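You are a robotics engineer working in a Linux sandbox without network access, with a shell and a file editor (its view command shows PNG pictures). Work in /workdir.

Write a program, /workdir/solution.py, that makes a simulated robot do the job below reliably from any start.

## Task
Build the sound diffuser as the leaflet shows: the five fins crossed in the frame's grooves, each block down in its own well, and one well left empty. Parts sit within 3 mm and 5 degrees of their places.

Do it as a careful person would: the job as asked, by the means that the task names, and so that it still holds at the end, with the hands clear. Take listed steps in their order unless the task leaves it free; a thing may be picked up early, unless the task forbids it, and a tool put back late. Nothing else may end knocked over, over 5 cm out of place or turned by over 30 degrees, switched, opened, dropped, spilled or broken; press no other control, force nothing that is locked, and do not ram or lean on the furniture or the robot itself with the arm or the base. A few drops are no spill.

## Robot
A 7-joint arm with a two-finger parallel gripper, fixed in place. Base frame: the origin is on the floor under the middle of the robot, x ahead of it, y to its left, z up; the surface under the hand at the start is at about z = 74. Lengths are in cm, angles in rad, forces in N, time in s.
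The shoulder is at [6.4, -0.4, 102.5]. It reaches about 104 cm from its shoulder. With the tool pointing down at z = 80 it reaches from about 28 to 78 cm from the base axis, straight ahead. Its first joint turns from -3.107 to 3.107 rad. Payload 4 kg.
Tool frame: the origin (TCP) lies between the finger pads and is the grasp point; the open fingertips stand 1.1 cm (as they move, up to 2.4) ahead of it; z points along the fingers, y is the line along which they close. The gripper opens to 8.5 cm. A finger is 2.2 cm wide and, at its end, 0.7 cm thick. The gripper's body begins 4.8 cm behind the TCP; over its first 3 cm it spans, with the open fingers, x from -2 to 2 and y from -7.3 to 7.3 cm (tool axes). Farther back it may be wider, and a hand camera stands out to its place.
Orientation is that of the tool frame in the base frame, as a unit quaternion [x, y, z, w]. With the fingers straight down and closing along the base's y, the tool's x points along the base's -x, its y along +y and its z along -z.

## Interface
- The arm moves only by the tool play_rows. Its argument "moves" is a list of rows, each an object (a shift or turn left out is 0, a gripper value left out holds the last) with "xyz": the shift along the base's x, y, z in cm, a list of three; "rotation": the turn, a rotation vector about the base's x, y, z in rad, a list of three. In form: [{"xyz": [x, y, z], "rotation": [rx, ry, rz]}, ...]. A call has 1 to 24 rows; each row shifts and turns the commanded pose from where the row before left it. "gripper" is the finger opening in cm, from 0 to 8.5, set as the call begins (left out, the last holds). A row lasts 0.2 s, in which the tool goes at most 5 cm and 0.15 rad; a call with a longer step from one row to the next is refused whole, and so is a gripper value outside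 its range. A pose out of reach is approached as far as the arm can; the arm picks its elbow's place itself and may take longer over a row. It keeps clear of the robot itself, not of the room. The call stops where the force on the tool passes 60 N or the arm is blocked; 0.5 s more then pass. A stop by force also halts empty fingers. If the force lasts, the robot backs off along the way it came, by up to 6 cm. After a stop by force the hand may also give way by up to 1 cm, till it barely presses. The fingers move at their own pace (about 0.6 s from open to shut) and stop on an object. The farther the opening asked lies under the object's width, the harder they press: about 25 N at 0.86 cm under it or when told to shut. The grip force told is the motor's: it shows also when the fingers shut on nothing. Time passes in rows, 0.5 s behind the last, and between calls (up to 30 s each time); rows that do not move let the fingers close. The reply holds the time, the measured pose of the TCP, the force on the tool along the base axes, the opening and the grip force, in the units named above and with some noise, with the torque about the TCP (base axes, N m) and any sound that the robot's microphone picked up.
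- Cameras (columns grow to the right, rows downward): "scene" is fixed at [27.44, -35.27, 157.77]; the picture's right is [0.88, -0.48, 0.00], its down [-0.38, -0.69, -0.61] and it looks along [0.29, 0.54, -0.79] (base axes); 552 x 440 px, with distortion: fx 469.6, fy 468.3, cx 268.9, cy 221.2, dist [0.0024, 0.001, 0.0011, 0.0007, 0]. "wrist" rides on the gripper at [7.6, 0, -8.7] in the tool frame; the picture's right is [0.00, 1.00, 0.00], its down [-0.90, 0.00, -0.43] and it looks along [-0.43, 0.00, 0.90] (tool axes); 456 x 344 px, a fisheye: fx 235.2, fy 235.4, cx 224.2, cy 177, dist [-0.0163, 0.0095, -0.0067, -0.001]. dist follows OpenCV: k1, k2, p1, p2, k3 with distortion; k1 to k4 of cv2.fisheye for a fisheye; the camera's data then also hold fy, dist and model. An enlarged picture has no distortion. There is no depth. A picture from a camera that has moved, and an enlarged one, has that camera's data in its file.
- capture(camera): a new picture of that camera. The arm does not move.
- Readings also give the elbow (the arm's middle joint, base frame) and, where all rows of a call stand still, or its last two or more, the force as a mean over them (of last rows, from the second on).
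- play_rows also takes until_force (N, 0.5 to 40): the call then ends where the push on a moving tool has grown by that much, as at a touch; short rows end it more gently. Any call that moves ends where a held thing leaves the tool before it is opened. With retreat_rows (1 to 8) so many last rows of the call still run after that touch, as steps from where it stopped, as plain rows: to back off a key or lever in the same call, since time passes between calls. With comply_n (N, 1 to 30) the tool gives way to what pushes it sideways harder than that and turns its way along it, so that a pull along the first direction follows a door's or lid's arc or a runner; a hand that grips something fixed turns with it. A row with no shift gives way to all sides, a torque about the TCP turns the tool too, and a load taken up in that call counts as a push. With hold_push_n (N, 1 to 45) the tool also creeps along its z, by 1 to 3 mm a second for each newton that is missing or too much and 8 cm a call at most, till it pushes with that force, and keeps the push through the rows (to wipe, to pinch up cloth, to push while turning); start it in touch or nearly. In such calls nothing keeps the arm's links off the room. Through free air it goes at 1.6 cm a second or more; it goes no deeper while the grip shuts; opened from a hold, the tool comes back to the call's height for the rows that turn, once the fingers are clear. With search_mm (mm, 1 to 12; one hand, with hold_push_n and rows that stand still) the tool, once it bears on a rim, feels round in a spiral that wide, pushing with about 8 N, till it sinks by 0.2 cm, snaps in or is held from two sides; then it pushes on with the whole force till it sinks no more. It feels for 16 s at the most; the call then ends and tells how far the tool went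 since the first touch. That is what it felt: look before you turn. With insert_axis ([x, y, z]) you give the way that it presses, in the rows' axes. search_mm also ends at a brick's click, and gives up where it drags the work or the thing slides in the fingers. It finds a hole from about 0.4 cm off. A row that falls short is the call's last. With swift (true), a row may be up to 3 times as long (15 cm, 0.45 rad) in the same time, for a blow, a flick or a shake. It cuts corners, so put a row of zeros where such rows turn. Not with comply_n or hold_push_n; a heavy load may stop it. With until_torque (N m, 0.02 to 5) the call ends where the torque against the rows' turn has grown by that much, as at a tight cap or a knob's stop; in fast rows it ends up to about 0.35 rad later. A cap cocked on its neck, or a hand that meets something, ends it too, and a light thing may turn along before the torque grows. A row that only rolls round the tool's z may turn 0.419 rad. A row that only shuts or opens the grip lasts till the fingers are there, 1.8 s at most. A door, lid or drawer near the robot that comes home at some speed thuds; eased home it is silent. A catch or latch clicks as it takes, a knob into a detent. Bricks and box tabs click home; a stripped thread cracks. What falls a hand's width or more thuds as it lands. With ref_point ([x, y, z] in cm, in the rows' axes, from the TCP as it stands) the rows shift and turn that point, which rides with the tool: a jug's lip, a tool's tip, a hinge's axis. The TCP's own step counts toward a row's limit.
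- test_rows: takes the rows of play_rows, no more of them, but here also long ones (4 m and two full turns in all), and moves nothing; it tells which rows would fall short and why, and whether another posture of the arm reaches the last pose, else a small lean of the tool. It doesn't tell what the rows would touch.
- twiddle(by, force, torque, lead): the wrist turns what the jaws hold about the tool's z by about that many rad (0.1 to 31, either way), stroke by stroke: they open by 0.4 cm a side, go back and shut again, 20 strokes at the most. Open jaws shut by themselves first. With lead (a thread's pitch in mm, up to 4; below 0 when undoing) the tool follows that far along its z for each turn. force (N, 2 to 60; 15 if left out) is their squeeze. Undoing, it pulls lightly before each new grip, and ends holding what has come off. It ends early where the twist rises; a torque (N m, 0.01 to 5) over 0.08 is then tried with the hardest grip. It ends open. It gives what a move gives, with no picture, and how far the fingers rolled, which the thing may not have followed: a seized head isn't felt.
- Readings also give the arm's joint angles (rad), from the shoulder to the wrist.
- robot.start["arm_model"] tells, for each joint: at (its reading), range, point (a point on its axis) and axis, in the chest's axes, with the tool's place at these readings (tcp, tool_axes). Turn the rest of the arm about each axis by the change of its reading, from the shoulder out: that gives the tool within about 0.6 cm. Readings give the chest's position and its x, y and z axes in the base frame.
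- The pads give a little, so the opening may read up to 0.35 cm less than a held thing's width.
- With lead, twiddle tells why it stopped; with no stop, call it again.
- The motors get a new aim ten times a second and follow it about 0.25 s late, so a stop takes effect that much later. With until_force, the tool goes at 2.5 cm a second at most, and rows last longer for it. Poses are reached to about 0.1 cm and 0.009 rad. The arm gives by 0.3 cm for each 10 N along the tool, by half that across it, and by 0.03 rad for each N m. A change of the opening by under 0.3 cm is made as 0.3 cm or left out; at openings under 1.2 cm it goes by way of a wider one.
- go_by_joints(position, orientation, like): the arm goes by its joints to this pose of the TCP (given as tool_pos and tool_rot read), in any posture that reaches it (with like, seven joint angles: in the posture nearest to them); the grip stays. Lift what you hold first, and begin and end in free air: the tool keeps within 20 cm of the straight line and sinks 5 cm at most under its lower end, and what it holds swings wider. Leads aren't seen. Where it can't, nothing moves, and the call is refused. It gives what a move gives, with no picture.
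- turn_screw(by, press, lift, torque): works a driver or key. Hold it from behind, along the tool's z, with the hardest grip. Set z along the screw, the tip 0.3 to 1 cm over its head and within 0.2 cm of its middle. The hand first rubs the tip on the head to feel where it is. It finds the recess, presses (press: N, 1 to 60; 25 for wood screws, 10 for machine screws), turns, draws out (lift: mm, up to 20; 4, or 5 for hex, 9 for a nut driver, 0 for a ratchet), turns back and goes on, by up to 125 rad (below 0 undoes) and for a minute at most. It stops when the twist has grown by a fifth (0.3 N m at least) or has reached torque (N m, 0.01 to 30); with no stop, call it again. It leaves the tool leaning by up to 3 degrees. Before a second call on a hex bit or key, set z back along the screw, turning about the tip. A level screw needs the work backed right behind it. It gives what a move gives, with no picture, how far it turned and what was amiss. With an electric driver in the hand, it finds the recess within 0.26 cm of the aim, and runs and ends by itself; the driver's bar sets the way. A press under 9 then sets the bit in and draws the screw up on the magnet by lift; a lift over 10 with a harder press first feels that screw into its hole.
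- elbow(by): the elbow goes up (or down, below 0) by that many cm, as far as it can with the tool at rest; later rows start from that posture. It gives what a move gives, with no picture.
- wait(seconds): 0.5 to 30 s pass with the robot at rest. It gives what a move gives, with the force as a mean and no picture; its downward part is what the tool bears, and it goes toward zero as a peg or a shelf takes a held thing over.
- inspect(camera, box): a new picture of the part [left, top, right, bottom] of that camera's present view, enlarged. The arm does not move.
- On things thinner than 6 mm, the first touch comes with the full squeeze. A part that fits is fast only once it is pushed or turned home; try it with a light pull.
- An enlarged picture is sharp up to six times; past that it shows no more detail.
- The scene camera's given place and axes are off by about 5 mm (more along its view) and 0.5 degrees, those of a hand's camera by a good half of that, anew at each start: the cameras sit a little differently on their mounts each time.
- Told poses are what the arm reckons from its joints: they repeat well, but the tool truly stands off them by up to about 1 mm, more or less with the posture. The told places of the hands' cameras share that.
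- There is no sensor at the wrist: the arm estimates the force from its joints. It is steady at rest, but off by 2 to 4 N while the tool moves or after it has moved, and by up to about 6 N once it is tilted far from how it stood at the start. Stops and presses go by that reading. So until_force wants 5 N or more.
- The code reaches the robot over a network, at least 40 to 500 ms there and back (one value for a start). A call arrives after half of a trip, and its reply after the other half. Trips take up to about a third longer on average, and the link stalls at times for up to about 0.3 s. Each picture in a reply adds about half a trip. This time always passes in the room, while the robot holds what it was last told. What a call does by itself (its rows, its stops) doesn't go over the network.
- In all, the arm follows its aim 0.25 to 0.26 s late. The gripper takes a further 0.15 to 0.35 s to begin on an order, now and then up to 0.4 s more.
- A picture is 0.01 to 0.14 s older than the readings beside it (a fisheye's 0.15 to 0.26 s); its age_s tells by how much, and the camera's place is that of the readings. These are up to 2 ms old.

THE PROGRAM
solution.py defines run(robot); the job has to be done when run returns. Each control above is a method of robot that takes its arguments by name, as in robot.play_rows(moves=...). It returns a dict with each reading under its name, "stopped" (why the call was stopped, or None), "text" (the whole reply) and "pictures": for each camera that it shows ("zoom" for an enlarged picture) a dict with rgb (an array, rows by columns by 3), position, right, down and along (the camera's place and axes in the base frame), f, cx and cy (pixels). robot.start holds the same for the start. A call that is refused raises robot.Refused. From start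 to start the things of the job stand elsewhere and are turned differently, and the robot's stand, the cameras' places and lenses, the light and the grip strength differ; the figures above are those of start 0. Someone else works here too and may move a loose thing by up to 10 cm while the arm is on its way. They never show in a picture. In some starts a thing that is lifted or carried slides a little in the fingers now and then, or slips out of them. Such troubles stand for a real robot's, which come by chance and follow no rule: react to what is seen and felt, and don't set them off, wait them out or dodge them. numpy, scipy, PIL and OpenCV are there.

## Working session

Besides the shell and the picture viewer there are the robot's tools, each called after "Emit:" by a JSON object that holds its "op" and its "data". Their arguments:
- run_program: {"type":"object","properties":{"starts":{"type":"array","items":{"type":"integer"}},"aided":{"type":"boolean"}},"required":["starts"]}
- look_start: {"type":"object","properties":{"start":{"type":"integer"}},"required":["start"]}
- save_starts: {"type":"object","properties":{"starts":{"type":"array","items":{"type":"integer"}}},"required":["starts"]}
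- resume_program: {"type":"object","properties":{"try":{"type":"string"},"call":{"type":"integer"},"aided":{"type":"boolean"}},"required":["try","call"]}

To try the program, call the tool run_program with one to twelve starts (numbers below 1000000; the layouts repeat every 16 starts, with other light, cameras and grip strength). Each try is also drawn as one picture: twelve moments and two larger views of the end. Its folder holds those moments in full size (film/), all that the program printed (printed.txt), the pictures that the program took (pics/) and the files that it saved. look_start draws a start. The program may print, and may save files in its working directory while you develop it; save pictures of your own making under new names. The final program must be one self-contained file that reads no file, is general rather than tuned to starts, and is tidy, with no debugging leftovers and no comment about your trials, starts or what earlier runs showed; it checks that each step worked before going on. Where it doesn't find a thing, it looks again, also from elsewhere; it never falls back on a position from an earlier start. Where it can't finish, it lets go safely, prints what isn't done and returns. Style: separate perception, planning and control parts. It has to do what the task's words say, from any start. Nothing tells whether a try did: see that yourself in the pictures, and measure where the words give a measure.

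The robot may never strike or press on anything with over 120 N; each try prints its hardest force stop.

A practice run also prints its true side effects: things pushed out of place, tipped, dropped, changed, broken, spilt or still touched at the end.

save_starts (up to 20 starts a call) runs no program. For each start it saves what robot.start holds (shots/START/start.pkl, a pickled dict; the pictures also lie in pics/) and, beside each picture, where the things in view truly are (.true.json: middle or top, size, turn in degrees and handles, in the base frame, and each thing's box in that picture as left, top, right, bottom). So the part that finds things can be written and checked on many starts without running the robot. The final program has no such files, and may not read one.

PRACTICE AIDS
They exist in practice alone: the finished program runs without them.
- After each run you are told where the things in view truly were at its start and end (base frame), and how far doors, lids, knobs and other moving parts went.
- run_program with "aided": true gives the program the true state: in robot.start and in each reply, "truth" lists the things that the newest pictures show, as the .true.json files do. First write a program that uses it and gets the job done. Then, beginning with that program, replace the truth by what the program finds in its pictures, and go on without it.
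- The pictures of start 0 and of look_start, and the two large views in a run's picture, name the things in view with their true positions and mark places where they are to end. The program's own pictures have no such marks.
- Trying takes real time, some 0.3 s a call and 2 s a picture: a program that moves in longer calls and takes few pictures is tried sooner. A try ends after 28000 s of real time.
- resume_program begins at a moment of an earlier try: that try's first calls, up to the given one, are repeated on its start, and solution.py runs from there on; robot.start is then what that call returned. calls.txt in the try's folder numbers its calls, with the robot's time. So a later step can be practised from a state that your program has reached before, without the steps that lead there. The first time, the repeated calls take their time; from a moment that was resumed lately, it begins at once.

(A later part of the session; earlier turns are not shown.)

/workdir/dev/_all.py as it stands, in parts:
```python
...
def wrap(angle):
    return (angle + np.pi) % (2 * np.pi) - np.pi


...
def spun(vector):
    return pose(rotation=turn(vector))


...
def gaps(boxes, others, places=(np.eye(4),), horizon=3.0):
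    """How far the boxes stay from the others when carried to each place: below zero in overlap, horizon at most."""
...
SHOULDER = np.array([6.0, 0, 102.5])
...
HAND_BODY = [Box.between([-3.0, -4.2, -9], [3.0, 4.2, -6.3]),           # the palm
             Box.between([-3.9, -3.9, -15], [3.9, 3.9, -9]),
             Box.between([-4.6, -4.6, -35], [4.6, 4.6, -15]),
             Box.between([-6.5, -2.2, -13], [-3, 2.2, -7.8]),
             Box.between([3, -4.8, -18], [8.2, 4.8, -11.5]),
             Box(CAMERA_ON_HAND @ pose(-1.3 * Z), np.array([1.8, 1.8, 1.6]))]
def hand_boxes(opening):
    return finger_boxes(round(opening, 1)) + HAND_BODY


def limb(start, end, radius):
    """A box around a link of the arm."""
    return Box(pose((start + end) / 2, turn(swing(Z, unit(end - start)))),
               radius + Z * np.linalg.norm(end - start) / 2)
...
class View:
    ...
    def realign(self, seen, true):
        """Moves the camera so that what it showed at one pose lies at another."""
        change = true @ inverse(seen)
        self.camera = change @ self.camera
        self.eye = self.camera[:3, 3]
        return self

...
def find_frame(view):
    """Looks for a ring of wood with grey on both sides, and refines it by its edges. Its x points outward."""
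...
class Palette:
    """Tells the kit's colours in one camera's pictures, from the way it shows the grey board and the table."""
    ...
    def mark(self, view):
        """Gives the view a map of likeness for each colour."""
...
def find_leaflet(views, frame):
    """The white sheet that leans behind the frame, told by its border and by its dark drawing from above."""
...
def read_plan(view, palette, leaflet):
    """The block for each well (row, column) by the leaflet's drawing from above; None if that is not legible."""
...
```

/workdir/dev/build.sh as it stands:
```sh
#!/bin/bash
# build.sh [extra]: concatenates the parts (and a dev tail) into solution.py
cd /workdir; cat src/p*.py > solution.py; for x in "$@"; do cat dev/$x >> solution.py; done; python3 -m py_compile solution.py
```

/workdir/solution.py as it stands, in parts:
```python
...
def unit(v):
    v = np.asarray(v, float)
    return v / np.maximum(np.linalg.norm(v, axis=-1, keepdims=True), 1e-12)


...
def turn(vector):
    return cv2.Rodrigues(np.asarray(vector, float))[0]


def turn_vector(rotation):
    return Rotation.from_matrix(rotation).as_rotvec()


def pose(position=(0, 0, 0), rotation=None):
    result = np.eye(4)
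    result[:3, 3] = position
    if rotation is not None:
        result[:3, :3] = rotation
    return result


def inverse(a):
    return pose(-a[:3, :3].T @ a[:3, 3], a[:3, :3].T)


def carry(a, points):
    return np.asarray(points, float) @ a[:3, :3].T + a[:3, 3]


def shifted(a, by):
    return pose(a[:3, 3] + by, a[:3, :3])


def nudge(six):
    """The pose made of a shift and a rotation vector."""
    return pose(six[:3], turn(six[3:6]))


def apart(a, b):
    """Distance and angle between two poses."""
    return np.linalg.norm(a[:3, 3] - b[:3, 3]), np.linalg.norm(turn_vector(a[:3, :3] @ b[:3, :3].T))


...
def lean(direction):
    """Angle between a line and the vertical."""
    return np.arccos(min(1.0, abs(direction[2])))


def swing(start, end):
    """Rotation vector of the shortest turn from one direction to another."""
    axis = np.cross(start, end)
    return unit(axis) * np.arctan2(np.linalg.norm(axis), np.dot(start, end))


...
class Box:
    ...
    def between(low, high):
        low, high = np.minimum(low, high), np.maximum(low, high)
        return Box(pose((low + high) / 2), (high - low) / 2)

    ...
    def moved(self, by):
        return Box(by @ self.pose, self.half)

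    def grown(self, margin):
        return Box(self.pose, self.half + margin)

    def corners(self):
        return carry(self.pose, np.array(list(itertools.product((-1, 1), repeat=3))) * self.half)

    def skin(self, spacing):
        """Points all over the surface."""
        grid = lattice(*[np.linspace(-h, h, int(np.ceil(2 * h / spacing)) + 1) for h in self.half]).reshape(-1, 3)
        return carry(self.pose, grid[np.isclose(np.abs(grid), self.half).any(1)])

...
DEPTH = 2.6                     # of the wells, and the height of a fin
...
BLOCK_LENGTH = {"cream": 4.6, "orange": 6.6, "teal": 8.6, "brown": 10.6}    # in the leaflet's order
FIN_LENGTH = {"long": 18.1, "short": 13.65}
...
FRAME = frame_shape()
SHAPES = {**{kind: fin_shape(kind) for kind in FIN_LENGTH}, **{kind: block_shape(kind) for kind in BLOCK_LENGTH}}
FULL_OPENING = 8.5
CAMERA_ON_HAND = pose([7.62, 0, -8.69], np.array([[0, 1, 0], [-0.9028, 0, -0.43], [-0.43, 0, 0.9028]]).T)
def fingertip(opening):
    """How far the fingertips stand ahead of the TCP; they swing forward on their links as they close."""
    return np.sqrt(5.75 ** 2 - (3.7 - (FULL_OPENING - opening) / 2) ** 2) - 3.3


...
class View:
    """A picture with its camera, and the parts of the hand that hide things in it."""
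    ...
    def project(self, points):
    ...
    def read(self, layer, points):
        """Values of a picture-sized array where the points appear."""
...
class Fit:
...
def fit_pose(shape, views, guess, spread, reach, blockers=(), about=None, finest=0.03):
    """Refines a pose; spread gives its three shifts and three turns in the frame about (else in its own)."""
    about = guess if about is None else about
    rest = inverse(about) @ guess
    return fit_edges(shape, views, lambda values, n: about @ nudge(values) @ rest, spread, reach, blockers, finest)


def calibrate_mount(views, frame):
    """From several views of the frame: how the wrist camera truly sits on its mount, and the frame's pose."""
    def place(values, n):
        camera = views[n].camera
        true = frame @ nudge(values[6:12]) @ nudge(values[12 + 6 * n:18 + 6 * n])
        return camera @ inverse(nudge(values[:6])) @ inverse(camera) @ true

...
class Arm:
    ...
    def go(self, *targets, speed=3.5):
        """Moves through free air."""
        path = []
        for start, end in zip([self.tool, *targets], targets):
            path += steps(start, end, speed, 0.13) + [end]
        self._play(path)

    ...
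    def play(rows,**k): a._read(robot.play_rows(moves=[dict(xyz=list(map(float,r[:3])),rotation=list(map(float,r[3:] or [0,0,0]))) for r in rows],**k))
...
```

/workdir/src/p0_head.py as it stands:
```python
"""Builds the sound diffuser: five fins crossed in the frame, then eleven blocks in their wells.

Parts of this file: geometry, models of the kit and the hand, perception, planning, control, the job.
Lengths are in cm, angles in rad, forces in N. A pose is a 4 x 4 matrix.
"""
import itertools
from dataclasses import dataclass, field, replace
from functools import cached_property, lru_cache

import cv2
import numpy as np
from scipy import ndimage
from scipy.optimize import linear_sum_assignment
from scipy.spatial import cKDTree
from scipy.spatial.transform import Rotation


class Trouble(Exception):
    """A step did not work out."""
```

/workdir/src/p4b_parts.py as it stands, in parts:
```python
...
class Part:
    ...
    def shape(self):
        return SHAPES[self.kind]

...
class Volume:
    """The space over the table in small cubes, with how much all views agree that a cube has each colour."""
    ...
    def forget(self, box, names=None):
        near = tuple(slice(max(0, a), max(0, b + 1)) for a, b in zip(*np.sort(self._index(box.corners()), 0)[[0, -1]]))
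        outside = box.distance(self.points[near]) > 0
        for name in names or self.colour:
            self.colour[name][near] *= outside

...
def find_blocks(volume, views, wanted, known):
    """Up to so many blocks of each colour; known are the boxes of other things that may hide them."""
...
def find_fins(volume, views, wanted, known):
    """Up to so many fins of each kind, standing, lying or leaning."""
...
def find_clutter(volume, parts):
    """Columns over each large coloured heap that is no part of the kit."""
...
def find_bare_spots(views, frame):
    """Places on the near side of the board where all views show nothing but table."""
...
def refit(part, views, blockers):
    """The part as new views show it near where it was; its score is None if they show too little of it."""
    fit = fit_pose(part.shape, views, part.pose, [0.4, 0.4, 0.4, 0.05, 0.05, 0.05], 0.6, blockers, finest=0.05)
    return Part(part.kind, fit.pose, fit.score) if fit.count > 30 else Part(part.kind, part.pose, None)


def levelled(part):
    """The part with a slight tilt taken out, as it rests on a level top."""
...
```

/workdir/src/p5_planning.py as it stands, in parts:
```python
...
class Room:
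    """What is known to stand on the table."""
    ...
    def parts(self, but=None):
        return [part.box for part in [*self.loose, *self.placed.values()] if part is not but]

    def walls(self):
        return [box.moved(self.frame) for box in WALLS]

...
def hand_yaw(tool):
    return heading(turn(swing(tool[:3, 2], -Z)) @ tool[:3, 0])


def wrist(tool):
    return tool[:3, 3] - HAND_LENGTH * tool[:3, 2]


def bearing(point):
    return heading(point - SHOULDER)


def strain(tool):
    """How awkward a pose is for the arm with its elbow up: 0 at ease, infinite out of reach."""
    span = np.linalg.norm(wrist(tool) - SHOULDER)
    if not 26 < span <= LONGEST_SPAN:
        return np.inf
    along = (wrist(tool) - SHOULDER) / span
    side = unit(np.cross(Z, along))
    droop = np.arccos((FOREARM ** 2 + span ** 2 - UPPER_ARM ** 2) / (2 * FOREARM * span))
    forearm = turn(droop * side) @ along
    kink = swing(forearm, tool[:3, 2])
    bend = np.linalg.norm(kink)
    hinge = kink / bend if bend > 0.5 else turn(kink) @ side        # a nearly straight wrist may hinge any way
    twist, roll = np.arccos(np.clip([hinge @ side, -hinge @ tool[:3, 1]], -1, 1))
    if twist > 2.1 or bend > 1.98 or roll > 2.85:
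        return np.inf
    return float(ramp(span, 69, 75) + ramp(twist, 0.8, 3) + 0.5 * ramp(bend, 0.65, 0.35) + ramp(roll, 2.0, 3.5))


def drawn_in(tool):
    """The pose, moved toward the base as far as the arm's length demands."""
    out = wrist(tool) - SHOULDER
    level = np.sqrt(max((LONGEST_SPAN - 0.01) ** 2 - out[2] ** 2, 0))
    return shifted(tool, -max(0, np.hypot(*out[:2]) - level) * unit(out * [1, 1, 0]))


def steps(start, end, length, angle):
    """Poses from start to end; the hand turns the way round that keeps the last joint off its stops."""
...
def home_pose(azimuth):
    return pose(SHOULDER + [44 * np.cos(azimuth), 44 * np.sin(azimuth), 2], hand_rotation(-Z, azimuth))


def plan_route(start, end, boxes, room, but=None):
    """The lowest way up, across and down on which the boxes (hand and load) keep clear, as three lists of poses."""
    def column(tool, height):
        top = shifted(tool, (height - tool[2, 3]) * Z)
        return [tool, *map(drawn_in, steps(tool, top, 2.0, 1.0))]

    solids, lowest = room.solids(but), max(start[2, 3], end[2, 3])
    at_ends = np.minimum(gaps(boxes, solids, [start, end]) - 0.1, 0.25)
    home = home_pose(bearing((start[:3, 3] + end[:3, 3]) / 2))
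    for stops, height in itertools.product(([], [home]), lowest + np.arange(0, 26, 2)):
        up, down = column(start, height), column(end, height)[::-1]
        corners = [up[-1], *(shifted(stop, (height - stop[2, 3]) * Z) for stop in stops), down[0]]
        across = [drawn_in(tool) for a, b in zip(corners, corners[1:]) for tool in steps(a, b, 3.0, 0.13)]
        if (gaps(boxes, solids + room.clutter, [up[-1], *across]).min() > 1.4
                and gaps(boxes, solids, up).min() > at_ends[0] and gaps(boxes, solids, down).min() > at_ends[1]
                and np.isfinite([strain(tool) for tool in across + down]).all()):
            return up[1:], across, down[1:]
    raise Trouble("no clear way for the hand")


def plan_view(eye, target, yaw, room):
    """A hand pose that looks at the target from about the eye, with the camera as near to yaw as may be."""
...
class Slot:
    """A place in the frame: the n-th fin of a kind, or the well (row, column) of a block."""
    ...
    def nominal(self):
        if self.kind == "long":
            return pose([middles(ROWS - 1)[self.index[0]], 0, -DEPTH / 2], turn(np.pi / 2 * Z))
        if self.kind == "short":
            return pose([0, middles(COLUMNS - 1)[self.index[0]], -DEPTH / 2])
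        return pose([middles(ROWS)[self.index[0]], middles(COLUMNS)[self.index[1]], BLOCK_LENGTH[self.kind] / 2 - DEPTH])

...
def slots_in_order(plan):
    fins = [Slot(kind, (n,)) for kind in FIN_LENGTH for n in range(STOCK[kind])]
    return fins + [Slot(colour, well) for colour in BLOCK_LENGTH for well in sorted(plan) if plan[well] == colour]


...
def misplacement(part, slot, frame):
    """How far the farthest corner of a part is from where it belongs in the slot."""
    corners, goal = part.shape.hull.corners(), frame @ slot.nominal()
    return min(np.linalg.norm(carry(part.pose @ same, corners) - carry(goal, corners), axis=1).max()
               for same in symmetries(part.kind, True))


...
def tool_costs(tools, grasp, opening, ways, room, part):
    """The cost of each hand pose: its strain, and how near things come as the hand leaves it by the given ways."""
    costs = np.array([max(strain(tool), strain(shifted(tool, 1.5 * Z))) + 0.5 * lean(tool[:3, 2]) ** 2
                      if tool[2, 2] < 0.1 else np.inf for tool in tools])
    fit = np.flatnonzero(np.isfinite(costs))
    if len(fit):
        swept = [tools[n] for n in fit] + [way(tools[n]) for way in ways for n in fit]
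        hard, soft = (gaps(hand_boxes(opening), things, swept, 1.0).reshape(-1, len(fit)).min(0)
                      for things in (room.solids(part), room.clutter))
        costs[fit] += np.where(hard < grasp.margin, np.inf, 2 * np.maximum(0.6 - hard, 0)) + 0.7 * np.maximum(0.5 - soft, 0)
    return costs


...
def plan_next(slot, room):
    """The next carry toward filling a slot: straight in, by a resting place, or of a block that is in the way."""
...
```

```bash
cd /workdir; python3 - <<'E'
s=open('/workdir/src/p5_planning.py').read()
s=s.replace('''def strain(tool):''','''def strain(tool, slack=0.0):''').replace('''    if twist > 2.1 or bend > 1.98 or roll > 2.85:''','''    if twist > 1.9 + 5 * slack or bend > 1.88 + slack or roll > 2.8 + slack:''')
s=s.replace("[strain(tool) for tool in across + down]","[strain(tool, 0.14) for tool in across + down]")
s=s.replace('''    costs = np.array([max(strain(tool), strain(shifted(tool, 1.5 * Z))) + 0.5 * lean(tool[:3, 2]) ** 2
                      if tool[2, 2] < 0.1 else np.inf for tool in tools])''','''    def awkward(tool):
        worst = strain(tool) if tool[2, 2] < 0.1 else np.inf
        if np.isfinite(worst):
            worst = max(worst, strain(shifted(tool, 1.5 * Z)), strain(drawn_in(shifted(tool, 12 * Z)), 0.1) - 0.5)
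        return worst + 0.5 * lean(tool[:3, 2]) ** 2

    costs = np.array([awkward(tool) for tool in tools])''')
open('/workdir/src/p5_planning.py','w').write(s)
E
python3 dev/t13.py | grep -v lying | grep "P\|no "
cat > src/p6_control.py <<'E'
# ======================================================================================================
# Control
# ======================================================================================================

class Lost(Trouble):
    """The held part has left the fingers."""


class Arm:
    """Moves the hand, works the fingers and takes pictures."""

    def __init__(self, robot):
        self.robot = robot
        self.mounts = {"wrist": pose(), "scene": pose()}    # how each camera truly sits on its mount
        self.holding = None                                 # the width of what is in the fingers
        self._read(robot.start)
        self.aim = self.tool                                # where the rows played so far have sent the hand

    def _read(self, reply):
        self.tool = pose(reply["tool_pos"], Rotation.from_quat(reply["tool_rot"]).as_matrix())
        self.opening, self.joints = reply["opening"], np.array(reply["joint angles"])
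        self.elbow, self.stopped = np.array(reply["elbow"]), reply["stopped"]
        self.force = np.array(reply["contact_force"])

    def _play(self, path, **options):
        """Plays a path in as many calls as it takes, until one is stopped."""
        for first in range(0, len(path), 24):
            poses = [self.aim, *path[first:first + 24]]
            rows = [{"xyz": (b[:3, 3] - a[:3, 3]).tolist(), "rotation": turn_vector(b[:3, :3] @ a[:3, :3].T).tolist()}
                    for a, b in zip(poses, poses[1:])]
            self._read(self.robot.play_rows(moves=rows, **options))
            self.aim = poses[-1]
            if self.stopped:
                passed = [between(a, b, share) for a, b in zip(poses, poses[1:]) for share in np.linspace(0, 1, 21)]
                self.aim = min(passed, key=lambda tool: np.dot(apart(tool, self.tool), [1, 10]))
                note("      stopped:", self.stopped[:90], self.force, np.array(apart(self.aim, self.tool)))
            if np.dot(apart(self.aim, self.tool), [1, 10]) > 0.9:
                note("      off aim", np.array(apart(self.aim, self.tool)), self.joints)
                self.aim = self.tool
            if self.holding and self.opening < self.holding - min(0.5, 0.6 * self.holding):
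                self.holding = None
                raise Lost("the part slipped out of the fingers")
            if self.stopped:
                return

    def follow(self, *legs):
        """Follows lists of poses through free air, with a pause at the end of each."""
        path = []
        for leg in filter(None, legs):
            for tool in leg:
                path += steps(path[-1] if path else self.aim, tool, 4.0, 0.14)
            path += [leg[-1]]
        self._play(path)
        if self.stopped or (path and apart(self.tool, path[-1])[0] > 1.0):
            raise Trouble(f"the arm fell short: {self.stopped}")
        self.aim = between(self.aim, self.tool, 0.25)

    def feel(self, target, force, pace=0.5):
        """Moves slowly and stops at a touch. Tells whether it was stopped."""
        self._play(steps(self.aim, target, pace, 0.04), until_force=force)
        return bool(self.stopped)

    def settle(self, target, points):
        """Brings points of the hand exactly over their places; the joints stick, so it may take a few runs."""
        for _ in range(5):
            above = shifted(target, 0.5 * Z)
            self.follow(steps(self.aim, above, 0.6, 0.04), steps(above, target, 0.25, 0.04))
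            miss = np.abs(carry(self.tool, points) - carry(target, points))[:, :2].max()
            if miss < 0.035:
                break
        note("      settle", _ + 1, round(miss, 3))

    def search(self, push, width):
        """Lets the hand feel round in a spiral, pressing down, for the hole that the held part is to enter."""
        self._read(self.robot.play_rows(moves=[{"xyz": [0, 0, 0]}] * 3, hold_push_n=push, search_mm=width,
                                        insert_axis=[0, 0, -1]))
        self.aim = self.tool

    def open(self, opening):
        self.holding = None
        self._play([self.aim] * 2, gripper=float(opening))

    def shut(self, width):
        """Grips a thing of that width. Tells whether it is there."""
        self._play([self.aim] * 5, gripper=max(width - 1.0, 0.0))
        if abs(self.opening - width) < min(0.4, 0.6 * width):
            self.holding = width
        return bool(self.holding)

    def go_home(self, azimuth):
        """From free air well over the table into the plain posture, with the elbow up and the wrist untwisted."""
        home = home_pose(azimuth)
        self._read(self.robot.go_by_joints(position=home[:3, 3].tolist(), like=[-azimuth, 0.3, 0, 1.45, 0, 1.4, 0],
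                                           orientation=Rotation.from_matrix(home[:3, :3]).as_quat().tolist()))
        self.aim = self.tool

    def crooked(self):
        """Whether the posture has drifted from the plain one that the plans count on."""
        sideways = np.cross(Z, unit((wrist(self.tool) - SHOULDER) * [1, 1, 0])) @ (self.elbow - SHOULDER)
        return abs(sideways) > 9 or self.joints[5] < 0 or abs(self.joints[4]) > 2.2

    def _hiding(self, camera):
        """The boxes of the robot that may hide things from a camera."""
        hand = [box.grown(np.array([0.25, 0.05, 0.25])).moved(self.tool) for box in hand_boxes(self.opening)]
        if camera == "wrist":
            return hand[:1 - len(HAND_BODY)]
        joints = [SHOULDER - 30 * Z, SHOULDER, self.elbow, wrist(self.tool)]
        return hand + [limb(a, b, 6.0) for a, b in zip(joints, joints[1:])]

    def look(self, camera, points=None):
        """A view of all that the camera sees, or enlarged around some points."""
        if points is None:
            picture = self.robot.capture(camera=camera)["pictures"][camera]
        else:
            whole = dict(self.robot.start["pictures"][camera])
            if camera == "wrist":
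                right, down, along, position = (self.tool @ CAMERA_ON_HAND)[:3].T
                whole.update(right=right, down=down, along=along, position=position)
            view, border = View(whole, self.mounts[camera]), np.array([70, 0] if camera == "wrist" else [0, 0])
            pixels = view.project(points)
            low = np.clip(pixels.min(0) - 5, border, view.size - border - 30)
            high = np.clip(pixels.max(0) + 5, low + 30, view.size - border)
            picture = self.robot.inspect(camera=camera, box=[int(v) for v in (*low, *high)])["pictures"]["zoom"]
        return View(picture, self.mounts[camera], self._hiding(camera))


E
cat > src/p7_job.py <<'E'
# ======================================================================================================
# The job
# ======================================================================================================

# Where the wrist camera looks from and to, as seen from the frame; in calibration, with its turn about the sight line
CALIBRATION_VIEWS = [((6, 0, 22), 0), ((0, 9, 22), 1.5), ((-7, 4, 22), 2.3), ((0, -9, 22), -1.5), ((-8, -8, 19), -2.3)]
SURVEY_VIEWS = [((-20, -8, 28), (-20, -12, 0)), ((-18, -30, 26), (-6, -22, -2)), ((2, -34, 26), (-4, -20, -2)),
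                ((4, -10, 28), (0, -20, -2)), ((6, 8, 30), (8, 24, 0)), ((10, 26, 32), (14, 32, 0)),
                ((0, 44, 30), (8, 28, 0)), ((-6, 24, 34), (-18, 24, 0)), ((-24, 40, 28), (-14, 24, 0)),
                ((-24, 10, 28), (-12, 22, 0))]


class Job:
    def __init__(self, robot):
        self.arm = Arm(robot)
        self.room = None
        self.palettes = {}
        self.slots = []
        self.load = None            # the part in the fingers, with its pose as seen from the hand

    # ---- getting about

    def travel(self, target):
        """Goes to a pose by a clear route, with whatever the hand holds."""
        boxes = hand_boxes(self.arm.opening) + ([self.load.box] if self.load else [])
        self.arm.follow(*plan_route(self.arm.aim, target, boxes, self.room))

    def straighten(self):
        azimuth = bearing(self.room.frame[:3, 3])
        self.travel(home_pose(azimuth))
        self.arm.go_home(azimuth)

    def view_from(self, eye, target, yaw=None):
        """Takes the wrist camera to a viewpoint. Tells whether there was one within reach."""
        tool = plan_view(eye, target, hand_yaw(self.arm.aim) if yaw is None else yaw, self.room)
        if tool is not None:
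            self.travel(tool)
        return tool is not None

    def glance(self, camera):
        return self.palettes[camera].mark(self.arm.look(camera))

    # ---- finding things

    def locate_frame(self):
        """Finds the frame roughly: in the scene picture, or else from the hand over several parts of the table."""
        fit = find_frame(self.arm.look("scene"))
        for azimuth in (0, 0.5, -0.5, 1.0, -1.0):
            if fit.score > 0.45:
                self.arm.go_home(bearing(fit.pose[:3, 3]))
                return fit.pose
            self.arm.go_home(azimuth)
            self.arm.follow([self.arm.aim @ spun(0.5 * Y)])
            fit = max((find_frame(self.arm.look(camera)) for camera in ("scene", "wrist")), key=lambda fit: fit.score)
        raise Trouble("did not find the frame")

    def calibrate(self):
        """Finds the frame exactly, and by it the true places of both cameras."""
        arm, frame = self.arm, self.locate_frame()
        self.room = room = Room(frame, clutter=[Box.between([-45, -60, -5], [35, 60, 8.5]).moved(frame),
                                                Box.between([20, -30, -5], [40, 30, 22]).moved(frame)])
        self.view_from(carry(frame, [-4, 0, 27]), frame[:3, 3])
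        room.frame = find_frame(arm.look("wrist")).pose
        room.clutter[0] = Box.between([-45, -60, -5], [35, 60, 6.5]).moved(frame)
        views, outline = [], carry(room.frame, FRAME.hull.grown(0.5).corners())
        for eye, yaw in CALIBRATION_VIEWS:
            if self.view_from(carry(room.frame, eye), room.frame[:3, 3], bearing(room.frame[:3, 3]) + yaw):
                views.append(arm.look("wrist", outline))
        arm.mounts["wrist"], room.frame, score = calibrate_mount(views, room.frame)
        note("frame", room.frame[:3, 3], round(score, 2), len(views), "mount", arm.mounts["wrist"][:3, 3])
        if score < 0.5:
            raise Trouble("could not measure the frame")
        for azimuth in (0.7, -0.7, 0):
            self.travel(home_pose(bearing(room.frame[:3, 3]) + azimuth))
            view = arm.look("scene", carry(room.frame, FRAME.hull.grown(4).corners()))
            fit = find_frame(view)
            fit = fit_pose(FRAME, [view], fit.pose, [1, 1, 1, 0.01, 0.01, 0.02], 0.5)
            note("scene", fit.pose[:3, 3] - room.frame[:3, 3], round(fit.score, 2), fit.count)
            if fit.score > 0.55 and apart(fit.pose, room.frame)[0] < 5:
                arm.mounts["scene"] = inverse(view.camera) @ room.frame @ inverse(fit.pose) @ view.camera
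                break

    def read_leaflet(self):
        """Finds the leaflet and reads from it which block goes where."""
        room = self.room
        for side in (0, -12, 12):
            self.view_from(carry(room.frame, [-10, side, 27]), carry(room.frame, [20, side / 2, 4]), bearing(room.frame[:3, 3]))
            views = {camera: self.arm.look(camera) for camera in ("wrist", "scene")}
            self.palettes = {camera: Palette([view], room.frame) for camera, view in views.items()}
            fit = find_leaflet(list(views.values()), room.frame)
            plans = [read_plan(views[camera], self.palettes[camera], fit.pose) for camera in views]
            note("leaflet", carry(inverse(room.frame), fit.pose[:3, 3]), round(fit.score, 2), [bool(plan) for plan in plans])
            plans = [plan for plan in plans if plan]
            if fit.score > 0.45 and plans and plans[0] == plans[-1]:
                room.leaflet, room.clutter = fit.pose, room.clutter[:1]
                self.slots = slots_in_order(plans[0])
                return
        raise Trouble("could not read the leaflet")

    def survey(self, offset=(0, 0, 0)):
        """Looks over the whole table for the parts that are not in yet."""
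        room, arm = self.room, self.arm
        room.clutter = [Box.between([-45, -60, -5], [35, 60, 8.5]).moved(room.frame)]
        arm.open(FULL_OPENING)
        views = [arm.look("wrist") for eye, target in SURVEY_VIEWS
                 if self.view_from(carry(room.frame, np.add(eye, offset)), carry(room.frame, target))]
        self.palettes["wrist"] = Palette(views, room.frame)
        views = [self.palettes["wrist"].mark(view) for view in views] + [self.glance("scene")]
        known = room.walls() + [part.box for part in room.placed.values()]
        wanted = Counter(slot.kind for slot in self.slots if slot not in room.placed)
        volume = Volume(views, room.frame, known)
        blocks = find_blocks(volume, views, {kind: wanted[kind] for kind in BLOCK_LENGTH}, known)
        for block in blocks:
            volume.forget(block.box.grown(1.0), ["dark"])
        fins = find_fins(volume, views, {kind: wanted[kind] for kind in FIN_LENGTH}, known + [block.box for block in blocks])
        room.loose = [levelled(part) for part in blocks + fins]
        room.clutter, room.bare_spots = find_clutter(volume, blocks), find_bare_spots(views, room.frame)
        keep("survey", views, room)
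        return len(room.loose) == wanted.total()

    def check_parts(self, views):
        """Brings the loose parts' poses up to date. Raises Trouble if one that is in plain view has gone."""
        room = self.room
        for part in room.loose:
            again = refit(part, views, room.walls() + room.parts(part))
            if again.score is not None and again.score < min(0.3, 0.55 * part.score):
                note("    gone?", part.kind, part.pose[:3, 3], again.score, part.score)
                raise Trouble(f"a {part.kind} part is not where it was")
            if again.score is not None and again.score > 0.4:
                part.pose = levelled(again).pose

    # ---- handling parts

    def pick(self, move):
        """Takes hold of a part, after a close look at it, and lifts it."""
        arm, room, part, grasp = self.arm, self.room, move.part, move.grasp
        same = inverse(part.pose) @ move.origin
        over = drawn_in(move.origin @ grasp.tool @ pose(-5 * Z))
        arm.open(move.opening)
        self.travel(over)
        views = [self.glance("wrist"), self.glance("scene")]
        close = refit(part, views, room.walls() + room.parts(part))
        note("    close", close.score, np.array(apart(close.pose, part.pose)))
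        self.check_parts(views)
        target = part.pose @ same @ grasp.tool
        arm.follow([drawn_in(target @ pose(-4 * Z))])
        if grasp.margin < 0:
            arm.feel(target @ pose(0.4 * Z), 5, 0.3)
            arm.feel(arm.aim @ pose((fingertip(move.opening) - fingertip(grasp.width) - 0.2) * Z), 20)
        elif arm.feel(target, 10):
            raise Trouble("the fingers met something on the way down")
        if not arm.shut(grasp.width):
            raise Trouble(f"the fingers did not close on the part ({arm.opening})")
        held = inverse(arm.tool) @ part.pose @ same
        self.load = Part(part.kind, centred(held, grasp))
        room.loose.remove(part)
        if arm.feel(drawn_in(shifted(arm.aim, 2 * Z)), 15) or (
                gaps([self.load.box.moved(arm.tool)], room.walls())[0] < 0.5 and arm.feel(drawn_in(shifted(arm.aim, 2 * Z)), 15)):
            raise Trouble("the part does not come up")

    def let_go(self, width):
        """Opens the fingers and draws them up and away. Gives the part as it was left."""
        left = Part(self.load.kind, self.arm.tool @ self.load.pose)
        self.arm.open(width + 0.8)
        self.load = None
        self.arm.feel(drawn_in(shifted(self.arm.aim, 4 * Z)), 15)
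        return left

    def gauge(self, frame=None):
        """Measures the held part anew. Given about where the frame is, gives it as the wrist camera has it from here."""
        arm, room, load = self.arm, self.room, self.load
        box, others = load.box.moved(arm.tool), room.parts()
        points = box.grown(0.4).skin(2.0)
        views = [arm.look("wrist", points)]
        if frame is not None:
            points = np.concatenate([points, carry(frame, FRAME.hull.skin(4.0))])
            views += [arm.look("wrist", points), arm.look("scene", points)]
            frame, trusted = align_on_frame(views[1], views[2], frame, room.frame, others + [box])
            views = views[:2 + trusted]
        else:
            views.append(arm.look("scene", points))
        fit = fit_held(load, arm.tool, views, others + room.walls(), frame is not None)
        keep("gauge", views, (load, arm.tool, frame, fit.pose, others))
        change = inverse(load.pose) @ inverse(arm.tool) @ fit.pose
        note("    held", change[:3, 3], turn_vector(change[:3, :3]) * 1000, round(fit.score, 2), fit.count, len(views))
        if fit.score < 0.3:
            raise Trouble("the part is not to be seen in the fingers")
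        load.pose = inverse(arm.tool) @ fit.pose
        return frame

    def set_down(self, move):
        """Stands or lays the held part on a resting place."""
        arm = self.arm
        self.travel(shifted(move.goal, 2 * Z) @ inverse(self.load.pose))
        self.gauge()
        arm.follow([shifted(move.goal, 1.2 * Z) @ inverse(self.load.pose)])
        if not arm.feel(shifted(arm.aim, -2.2 * Z), 6, 0.3):
            raise Trouble("found nothing to set the part on")
        arm.feel(shifted(arm.aim, 0.15 * Z), 20)
        left = self.let_go(move.grasp.width + 0.4)
        self.room.loose.append(levelled(left))

    def insert(self, move):
        """Puts the held part into its slot, measuring it against the frame before each attempt."""
        arm, room, load, slot = self.arm, self.room, self.load, move.slot
        seat = shifted(inverse(room.frame) @ move.goal, play_offset(slot, room))
        foot = load.shape.hull.corners()[::2]

        def tool_at(depth):
            return frame @ shifted(seat, (DEPTH - depth) * Z) @ inverse(load.pose)

        def depths():
            return -carry(inverse(frame) @ arm.tool @ load.pose, foot)[:, 2]

        frame, clear = room.frame, hover_height(slot, room)
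        self.travel(drawn_in(tool_at(-clear)))
        frame = self.gauge(frame)
        for attempt in range(6):
            arm.follow([drawn_in(tool_at(depths().max().clip(max=-0.6)))])
            if arm.feel(tool_at(-0.5), 8):
                note("    met something above the rim", depths())
            elif attempt or clear > 1.2 or slot.kind in FIN_LENGTH:
                frame = self.gauge(frame)
            arm.settle(shifted(tool_at(-0.35), RETRY_SHIFTS[attempt]), carry(load.pose, foot))
            start = arm.aim
            for depth in (0.6, 1.9) if slot.kind == "short" else (0.6,) if slot.kind == "long" else ():
                stopped = arm.feel(shifted(start, -(depth + 0.35) * Z), 8, 0.2)
                frame = self.gauge(frame)
                note("    stage", depth, depths())
                if stopped or depths().min() < depth - 0.25:
                    break
            else:
                arm.feel(shifted(start, -(DEPTH + 0.9) * Z), 8, 0.25)
                note("    down", attempt, depths(), arm.force)
                if slot.kind in BLOCK_LENGTH and attempt and depths().max() < 0.5:
                    arm.search(10, 4)
                    note("    search", depths(), arm.force)
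                if depths().max() > DEPTH - 0.3:
                    arm.feel(shifted(arm.aim, 0.15 * Z), 20)
                    self.let_go(move.grasp.width)
                    return
            arm.feel(shifted(arm.aim, (depths().max() + 0.8) * Z), 25)
            frame = self.gauge(frame)
        raise Trouble(f"the {slot} does not go in")

    def confirm(self, slot):
        """Looks whether a part sits in its slot, and notes how it sits."""
        arm, room = self.arm, self.room
        part = Part(slot.kind, room.frame @ slot.nominal())
        room.placed[slot] = part
        try:
            arm.follow([drawn_in(shifted(arm.aim, 3 * Z))])
            arm.open(FULL_OPENING)
            points = np.concatenate([part.box.corners(), carry(room.frame, FRAME.hull.skin(4.0))])
            views = [arm.look("wrist", points), arm.look("scene", points)]
            frame, trusted = align_on_frame(*views, room.frame, room.frame, room.parts())
            fit = fit_pose(part.shape, views[:1 + trusted], frame @ slot.nominal(), [0.15, 0.15, 0.3, 0.02, 0.02, 0.02], 0.4,
                           room.walls() + room.parts(part))
            keep("confirm", views, (slot, frame, fit.pose))
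            part.pose = room.frame @ inverse(frame) @ fit.pose
            note("    sits", fit.values[:3], fit.values[3:] * 1000, round(fit.score, 2), fit.count, trusted)
            if fit.score < 0.35 or misplacement(part, slot, room.frame) > 0.35:
                raise Trouble(f"the {slot} does not sit right")
        except Trouble:
            del room.placed[slot]
            raise

    def recover(self):
        """After a mishap: puts down what the hand holds, draws back and looks at everything again."""
        arm = self.arm
        if arm.holding:
            self.put_down()
        self.load = None
        arm.open(min(arm.opening + 0.6, FULL_OPENING))
        arm.feel(drawn_in(shifted(arm.aim, 10 * Z)), 20)
        self.straighten()
        self.survey()

    def put_down(self):
        """Lowers the held part until it bears on something, and lets go."""
        self.arm.feel(shifted(self.arm.aim, -30 * Z), 6)
        self.let_go(self.arm.holding)

    def fill(self, slot):
        """Does one step of the leaflet."""
        for attempt in range(8):
            try:
                while slot not in self.room.placed:
                    if self.arm.crooked():
                        note("  crooked", self.arm.joints)
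                        self.straighten()
                    move = plan_next(slot, self.room)
                    note(slot, move.part.kind, move.part.pose[:3, 3], "pitch", round(np.degrees(np.arcsin(move.grasp.tool[0, 2]))),
                         "cost", round(move.cost, 1), "" if move.slot else "PARK")
                    self.pick(move)
                    if move.slot:
                        self.insert(move)
                        self.confirm(slot)
                    else:
                        self.set_down(move)
                return
            except Trouble as trouble:
                print(f"{slot}: {trouble}")
                self.recover()
        raise Trouble(f"gave up on the {slot}")

    def build(self):
        self.calibrate()
        self.read_leaflet()
        self.survey()
        for slot in self.slots:
            self.fill(slot)
        self.straighten()


def run(robot):
    Job(robot).build()
E
python3 - <<'E'
s=open('/workdir/src/p0_head.py').read()
s=s.replace('import itertools\n','import itertools\nfrom collections import Counter\n')
open('/workdir/src/p0_head.py','w').write(s)
s=open('/workdir/src/p4b_parts.py').read()
s+='''def align_on_frame(wrist, scene, guess, frame, blockers):
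    """The frame as a wrist view has it. Moves the scene view to agree, and tells whether that one can be trusted."""
    blockers = [box.grown(0.15) for box in blockers]
    near = fit_pose(FRAME, [wrist], guess, [0.1, 0.1, 0.1, 0.003, 0.003, 0.005], 0.4, blockers)
    far = fit_pose(FRAME, [scene], frame, [0.03, 0.03, 0.03, 0.001, 0.001, 0.002], 0.25, blockers)
    note("      frame", near.values[:3], near.values[3:] * 1000, round(near.score, 2), near.count, "scene", far.values[:3], round(far.score, 2), far.count)
    if near.score < 0.35:
        raise Trouble("the frame is not to be seen")
    scene.realign(far.pose, near.pose)
    return near.pose, far.score > 0.45 and far.count > 60


def fit_held(load, tool, views, blockers, exact):
    """The held part in the views. Between flat pads it can only have slid and turned in their plane."""
    spread, guess = [0.3, 0.08, 0.3, 0.005, 0.04, 0.005], tool @ load.pose
    pads = tool @ pose(1.2 * Z)
    best = fit_pose(load.shape, views, guess, spread, 0.5, blockers, pads, 0.03 if exact else 0.06)
    if best.score < 0.55:
        for across, along, pitch in itertools.product((-0.6, 0, 0.6), (0, 0.9), (-0.25, -0.1, 0, 0.1, 0.25)):
            slid = pads @ nudge([across, 0, along, 0, pitch, 0]) @ inverse(pads) @ guess
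            fit = fit_pose(load.shape, views, slid, spread, 0.6, blockers, pads, 0.03 if exact else 0.06)
            best = fit if fit.score > best.score + 0.02 and fit.count > 0.6 * best.count else best
    return best


'''
open('/workdir/src/p4b_parts.py','w').write(s)
s=open('/workdir/src/p5_planning.py').read()
s+='''def centred(held, grasp):
    """A part's pose in the hand once the pads have closed on it, which centres it and turns its faces to theirs."""
    normal = held[:3, :3] @ grasp.tool[:3, 1]
    return pose(held[:3, 3] * [1, 0, 1], turn(swing(normal, Y)) @ held[:3, :3])


def hover_height(slot, room):
    """How far over the rim a part must be to clear the blocks around its slot."""
    around = SHAPES[slot.kind].hull.moved(room.frame @ slot.nominal())
    tops = [part.box.corners()[:, 2].max() for part in room.placed.values() if gaps([around], [part.box])[0] < 2]
    return max(tops + [room.frame[2, 3]]) - room.frame[2, 3] + 1.0


def play_offset(slot, room):
    """How far the middle of a slot lies off its nominal place, given how the fins sit within their play."""
    def offset(kind, n):
        fin = Slot(kind, (n,))
        if fin not in room.placed:
            return np.zeros(3)
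        return np.clip((inverse(room.frame) @ room.placed[fin].pose - fin.nominal())[:3, 3], -0.12, 0.12)

    if slot.kind == "long":
        return np.zeros(3)
    if slot.kind == "short":
        offsets = np.array([np.zeros(3), offset("long", 0), offset("long", 1)])
        return np.array([offsets[1:, 0].mean(), (offsets[:, 1].min() + offsets[:, 1].max()) / 2, 0])
    row, column = slot.index
    return ((offset("long", row - 1) + offset("long", row)) * X + (offset("short", column - 1) + offset("short", column)) * Y) / 2


RETRY_SHIFTS = 0.05 * np.array([0 * X, 0 * X, X + Y, -X - Y, X - Y, Y - X])


'''
open('/workdir/src/p5_planning.py','w').write(s)
E
cat > dev/dbg.py <<'E'


import pickle, time, traceback, copy, os
np.set_printoptions(precision=2, suppress=True, linewidth=220)
_LOG, _NOTES = [], []
def note(*a): _NOTES.append(' '.join(str(x) for x in a))
def _pack(v): return dict({k: x for k, x in v.__dict__.items() if k not in ('likeness', 'clear', 'rgb', 'hand')}, rgb=v.rgb.astype(np.uint8), hand=[(b.pose, b.half) for b in v.hand])
def _plain(x):
    if isinstance(x, (Part, Box, Slot, Room)): return ('@', type(x).__name__, _plain(dict(x.__dict__)))
    if isinstance(x, dict): return {(_plain(k) if not isinstance(k, Slot) else (k.kind, k.index)): _plain(v) for k, v in x.items()}
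    if isinstance(x, (list, tuple)): return [_plain(v) for v in x]
    return copy.deepcopy(x)
_R = []
def keep(tag, views, extra):
    _LOG.append((tag, [_pack(v) for v in views], _plain(extra), _R[0].truth, len(_NOTES)))
    if tag == 'survey':
        note('survey', len(views), len(extra.loose), 'clutter', len(extra.clutter), 'spots', len(extra.bare_spots))
        for p in extra.loose: note('   ', p.kind, p.pose[:3, 3], round(np.degrees(np.arccos(np.clip(p.pose[2, 2], -1, 1)))), round(p.score, 2))
class _Spy:
    def __init__(s, r): s.r, s.n, s.truth, s.start, s.Refused = r, 0, None, r.start, r.Refused
    def __getattr__(s, name):
        def call(**k):
            out = getattr(s.r, name)(**k); s.n += 1
            if out.get('truth'): s.truth = out['truth']
            t = out.get('text', '')
            for w in ('thud', 'click', 'heard', 'sound'):
                if w in t.lower(): note('      SOUND', [l for l in t.split('\n') if w in l.lower()][0][:150]); break
            if 'search_mm' in k: note('      ', t[:300].replace('\n', ' '))
            return out
        return call
_run = run
_print = print
def print(*a): note('!!', *a, '[call %d]' % _R[0].n); _print(*a)
def run(robot):
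    _R.append(_Spy(robot)); t = time.time()
    try: _run(_R[0])
    except Exception: note(traceback.format_exc()); _print(traceback.format_exc()[-500:])
    note('calls', _R[0].n, 'time', round(time.time() - t), 'cpu', round(time.process_time()))
    open('notes.txt', 'w').write('\n'.join(_NOTES) + '\n')
    pickle.dump(_LOG, open('log.pkl', 'wb'))
E
python3 --version; dev/build.sh dbg.py; wc -l solution.py
```

```text
3 [60.7 -1. ] 11 l0@0.0 l0@0.0 s0@0.0 s0@0.0 s0@0.0 c0 c-7 c82P c53P c-7 o0 o0 o0 t0 t0 t0 b0 b7
6 [60.7 14. ] 7 l0@0.0 l0@0.0 s0@0.0 s0@0.0 s0@0.0 c0 c7 c60P(2.5) c-7 o0 o0 o0 t0 t15 t7 b15 b-30
10 [60.7 14. ] 6 l0@0.0 l0@0.0 s0@0.0 s0@0.0 s0@0.0 c0 c0 c0 o0 o0 o0 t0 t15 t7 b15 b-75P(2.8) b0
14 [60.7 14. ] 3 l0@0.0 l0@0.0 s0@0.0 s0@0.0 s0@0.0 c0 c0 c0 o0 o0 o0 t0 t15 t7 b15 b22P b0
Python 3.13.15
1671 solution.py
```

Emit:
{"op": "run_program", "data": {"starts": [1], "aided": true}}

```text
start 1: the program ran to its end; ended at 126 s after 45 calls; force stops 0; side effects: none; picture: runs/009_start1/film.png
truly, at the start (base frame, cm): long fin middle [49.7, -10.0, 76.2], turned -90.0 degrees; long fin middle [54.7, -10.0, 76.2], turned -90.0 degrees; short fin middle [59.7, -10.0, 76.2], turned -90.0 degrees; short fin middle [64.7, -10.0, 76.2], turned -90.0 degrees; short fin middle [69.7, -10.0, 76.2], turned -90.0 degrees; cream block middle [39.3, 48.7, 76.3], turned -59.0 degrees; cream block middle [48.7, 37.5, 77.2], turned -90.0 degrees; cream block middle [44.5, 28.8, 77.2], turned 129.0 degrees; orange block middle [53.9, 43.8, 78.2], turned -57.0 degrees; orange block middle [56.3, 37.5, 78.2], turned -90.0 degrees; orange block middle [56.3, 30.0, 78.2], turned -90.0 degrees; teal block middle [63.9, 45.0, 79.2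], turned -90.0 degrees; teal block middle [65.5, 37.2, 79.2], turned -63.0 degrees; teal block middle [66.1, 28.3, 79.2], turned 16.0 degrees; brown block middle [74.3, 44.7, 80.2], turned 44.0 degrees; brown block middle [71.5, 37.5, 80.2], turned -90.0 degrees
truly, at the end (base frame, cm): long fin middle [49.7, -10.0, 76.2], turned -90.0 degrees; long fin middle [54.7, -10.0, 76.2], turned -90.0 degrees; short fin middle [59.7, -10.0, 76.2], turned -90.0 degrees; short fin middle [64.7, -10.0, 76.2], turned -90.0 degrees; short fin middle [69.7, -10.0, 76.2], turned -90.0 degrees; cream block middle [39.3, 48.7, 76.3], turned -59.0 degrees; cream block middle [48.7, 37.5, 77.2], turned -90.0 degrees; cream block middle [44.5, 28.8, 77.2], turned 129.0 degrees; orange block middle [53.9, 43.8, 78.2], turned -57.0 degrees; orange block middle [56.3, 37.5, 78.2], turned -90.0 degrees; orange block middle [56.3, 30.0, 78.2], turned -90.0 degrees; teal block middle [63.9, 45.0, 79.2], turned -90.0 degrees; teal block middle [65.5, 37.2, 79.2], turned -63.0 degrees; teal block middle [66.1, 28.3, 79.2], turned 16.0 degrees; brown block middle [74.3, 44.7, 80.2], turned 44.0 degrees; brown block middle [71.5, 37.5, 80.2], turned -90.0 degrees
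  return _methods._mean(a, axis=axis, dtype=dtype,
  ret = um.true_divide(
  ret = ret.dtype.type(ret / rcount)
  orientation=Rotation.from_matrix(home[:3, :3]).as_quat().tolist()))
                                       ^^^^^^^^^^^^^^^^^^^^^^^^^^^^^^^^^^^^^^^^^^^^^^^^^^^^^^^^^^^^^^^^^^
  File "solution.py", line 1654, in call
    out = getattr(s.r, name)(**k); s.n += 1
           ~~~~~~~~~~~~^^
Refused: it found no way there; nothing moved
```

```bash
cd /workdir; head -60 runs/009_start1/notes.txt | cut -c1-200; wc -l src/*
```

```text
frame [60.76 14.04 78.27] 0.8 5 mount [ 0.05  0.18 -0.05]
scene [ 0.51 -0.14 -0.44] 0.81 287
leaflet [25.7   0.65  9.27] 0.6 [True, True]
survey 11 16 clutter 53 spots 92
    brown [71.44 37.68 80.33] 0 0.51
    brown [74.23 44.89 80.36] 0 0.58
    teal [66.08 28.42 79.35] 0 0.64
    teal [65.43 37.37 79.36] 0 0.66
    teal [63.84 45.21 79.34] 0 0.64
    orange [53.81 43.98 78.35] 0 0.57
    orange [56.21 30.14 78.34] 0 0.63
    orange [56.2  37.68 78.33] 0 0.65
    cream [44.4  28.96 77.33] 0 0.42
    cream [39.2  48.87 76.38] 0 0.38
    cream [48.61 37.68 77.31] 0 0.37
    long [23.04 48.01 84.33] 21 0.44
    short [69.78 -9.81 76.28] 0 0.63
    long [49.67 -9.89 76.3 ] 0 0.59
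    short [ 54.7  -10.9   76.28] 0 0.56
    short [64.75 -9.78 76.3 ] 0 0.59
  crooked [ 1.67  0.55  1.83  2.48  1.66 -1.04 -0.91]
Traceback (most recent call last):
  File "solution.py", line 1667, in run
    try: _run(_R[0])
         ~~~~^^^^^^^
  File "solution.py", line 1631, in run
    Job(robot).build()
    ~~~~~~~~~~~~~~~~^^
  File "solution.py", line 1626, in build
    self.fill(slot)
    ~~~~~~~~~^^^^^^
  File "solution.py", line 1605, in fill
    self.straighten()
    ~~~~~~~~~~~~~~~^^
  File "solution.py", line 1345, in straighten
    self.arm.go_home(azimuth)
    ~~~~~~~~~~~~~~~~^^^^^^^^^
  File "solution.py", line 1281, in go_home
    self._read(self.robot.go_by_joints(position=home[:3, 3].tolist(), like=[-azimuth, 0.3, 0, 1.45, 0, 1.4, 0],
               ~~~~~~~~~~~~~~~~~~~~~~~^^^^^^^^^^^^^^^^^^^^^^^^^^^^^^^^^^^^^^^^^^^^^^^^^^^^^^^^^^^^^^^^^^^^^^^^^
  File "solution.py", line 1654, in call
    out = getattr(s.r, name)(**k); s.n += 1
Refused: it found no way there; nothing moved

calls 44 time 90 cpu 29
   22 src/p0_head.py
  141 src/p1_geometry.py
  144 src/p2_models.py
  196 src/p3_edges.py
  110 src/p4a_find.py
  220 src/p4b_parts.py
  355 src/p5_planning.py
  126 src/p6_control.py
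  317 src/p7_job.py
 1631 total
```

```bash
cd /workdir; python3 - <<'E'
s=open('dev/dbg.py').read()
s=s.replace("            t = out.get('text', '')\n","            t = out.get('text', '')\n            if 'joint angles' in out: _CALLS.append((s.n, name, len(k.get('moves', [])), out['tool_pos'], out['tool_rot'], out['joint angles'], out['elbow'], out['contact_force'], out['opening'], out['stopped'], len(_NOTES), out['torque']))\n")
s=s.replace("_LOG, _NOTES = [], []","_LOG, _NOTES, _CALLS = [], [], []").replace("    pickle.dump(_LOG","    pickle.dump(_CALLS, open('calls.pkl', 'wb'))\n    pickle.dump(_LOG")
open('dev/dbg.py','w').write(s)
E
cat > dev/x3.py <<'E'
def _build(self):
    self.calibrate(); self.read_leaflet(); self.survey()
    r=self.arm.robot
    for i in range(2):
        o=r.elbow(by=30); note(o['text'][:300], o['joint angles'])
Job.build=_build
E
cat >> dev/lib.py <<'E'
def _un(x):
    if isinstance(x,tuple) and len(x)==3 and x[0]=='@':
        cls=globals()[x[1]]; d={k:_un(v) for k,v in x[2].items()}
        if cls is Room: d['placed']={Slot(k[0],tuple(k[1])):v for k,v in d['placed'].items()}
        if cls is Slot: d['index']=tuple(d['index'])
        return cls(**d)
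    if isinstance(x,dict): return {k:_un(v) for k,v in x.items()}
    if isinstance(x,list): return [_un(v) for v in x]
    return x
def _view(d):
    v=View.__new__(View); v.__dict__.update(d); v.rgb=v.rgb.astype(np.float32); v.hand=[Box(*b) for b in v.hand]; v.likeness={}; return v
def rundir(k): return sorted(glob.glob(f'/workdir/runs/{k}'))[-1]
def log(k,tag=None): return [(t,[_view(d) for d in vs],_un(e),tr,n) for t,vs,e,tr,n in pickle.load(open(rundir(k)+'/log.pkl','rb')) if tag in (None,t)]
def calls(k): return pickle.load(open(rundir(k)+'/calls.pkl','rb'))
def note(*a): pass
def keep(*a): pass
COL={'teal':(255,255,0),'orange':(0,140,255),'brown':(255,0,255),'cream':(255,255,255),'dark':(0,160,0)}
def lk(v): return np.clip(sum(v.likeness[k][...,None]*np.array(c) for k,c in COL.items())*v.clear[...,None]+40*(1-v.clear[...,None]),0,255).astype(np.uint8)
E
cat > dev/jt.py <<'E'
exec(open('/workdir/dev/lib.py').read())
import sys
np.set_printoptions(precision=2)
a,b=(int(sys.argv[2]),int(sys.argv[3])) if len(sys.argv)>2 else (0,9999)
for n,name,rows,p,q,j,e,f,o,st,k,tq in calls(sys.argv[1]):
    if a<=n<=b:
        T=pose(p,Rotation.from_quat(q).as_matrix())
        print(n,name[:4],rows,np.array(p),f'tilt {np.degrees(lean(T[:3,2])):.0f} roll {wrap(hand_yaw(T)-bearing(wrist(T))):.2f} strain {strain(T):.2f}',np.array(j),round(e[2]),np.round(f,0),o,(st or '')[:30])
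E
dev/build.sh dbg.py x3.py
```

```text
(no output)
```

Emit:
{"op": "run_program", "data": {"starts": [1], "aided": true}}

```text
start 1: the program ran to its end; ended at 125 s after 45 calls; force stops 0; side effects: none; picture: runs/010_start1/film.png
truly, at the start (base frame, cm): long fin middle [49.7, -10.0, 76.2], turned -90.0 degrees; long fin middle [54.7, -10.0, 76.2], turned -90.0 degrees; short fin middle [59.7, -10.0, 76.2], turned -90.0 degrees; short fin middle [64.7, -10.0, 76.2], turned -90.0 degrees; short fin middle [69.7, -10.0, 76.2], turned -90.0 degrees; cream block middle [39.3, 48.7, 76.3], turned -59.0 degrees; cream block middle [48.7, 37.5, 77.2], turned -90.0 degrees; cream block middle [44.5, 28.8, 77.2], turned 129.0 degrees; orange block middle [53.9, 43.8, 78.2], turned -57.0 degrees; orange block middle [56.3, 37.5, 78.2], turned -90.0 degrees; orange block middle [56.3, 30.0, 78.2], turned -90.0 degrees; teal block middle [63.9, 45.0, 79.2], turned -90.0 degrees; teal block middle [65.5, 37.2, 79.2], turned -63.0 degrees; teal block middle [66.1, 28.3, 79.2], turned 16.0 degrees; brown block middle [74.3, 44.7, 80.2], turned 44.0 degrees; brown block middle [71.5, 37.5, 80.2], turned -90.0 degrees
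truly, at the end (base frame, cm): long fin middle [49.7, -10.0, 76.2], turned -90.0 degrees; long fin middle [54.7, -10.0, 76.2], turned -90.0 degrees; short fin middle [59.7, -10.0, 76.2], turned -90.0 degrees; short fin middle [64.7, -10.0, 76.2], turned -90.0 degrees; short fin middle [69.7, -10.0, 76.2], turned -90.0 degrees; cream block middle [39.3, 48.7, 76.3], turned -59.0 degrees; cream block middle [48.7, 37.5, 77.2], turned -90.0 degrees; cream block middle [44.5, 28.8, 77.2], turned 129.0 degrees; orange block middle [53.9, 43.8, 78.2], turned -57.0 degrees; orange block middle [56.3, 37.5, 78.2], turned -90.0 degrees; orange block middle [56.3, 30.0, 78.2], turned -90.0 degrees; teal block middle [63.9, 45.0, 79.2], turned -90.0 degrees; teal block middle [65.5, 37.2, 79.2], turned -63.0 degrees; teal block middle [66.1, 28.3, 79.2], turned 16.0 degrees; brown block middle [74.3, 44.7, 80.2], turned 44.0 degrees; brown block middle [71.5, 37.5, 80.2], turned -90.0 degrees
  return _methods._mean(a, axis=axis, dtype=dtype,
  ret = um.true_divide(
  ret = ret.dtype.type(ret / rcount)
```

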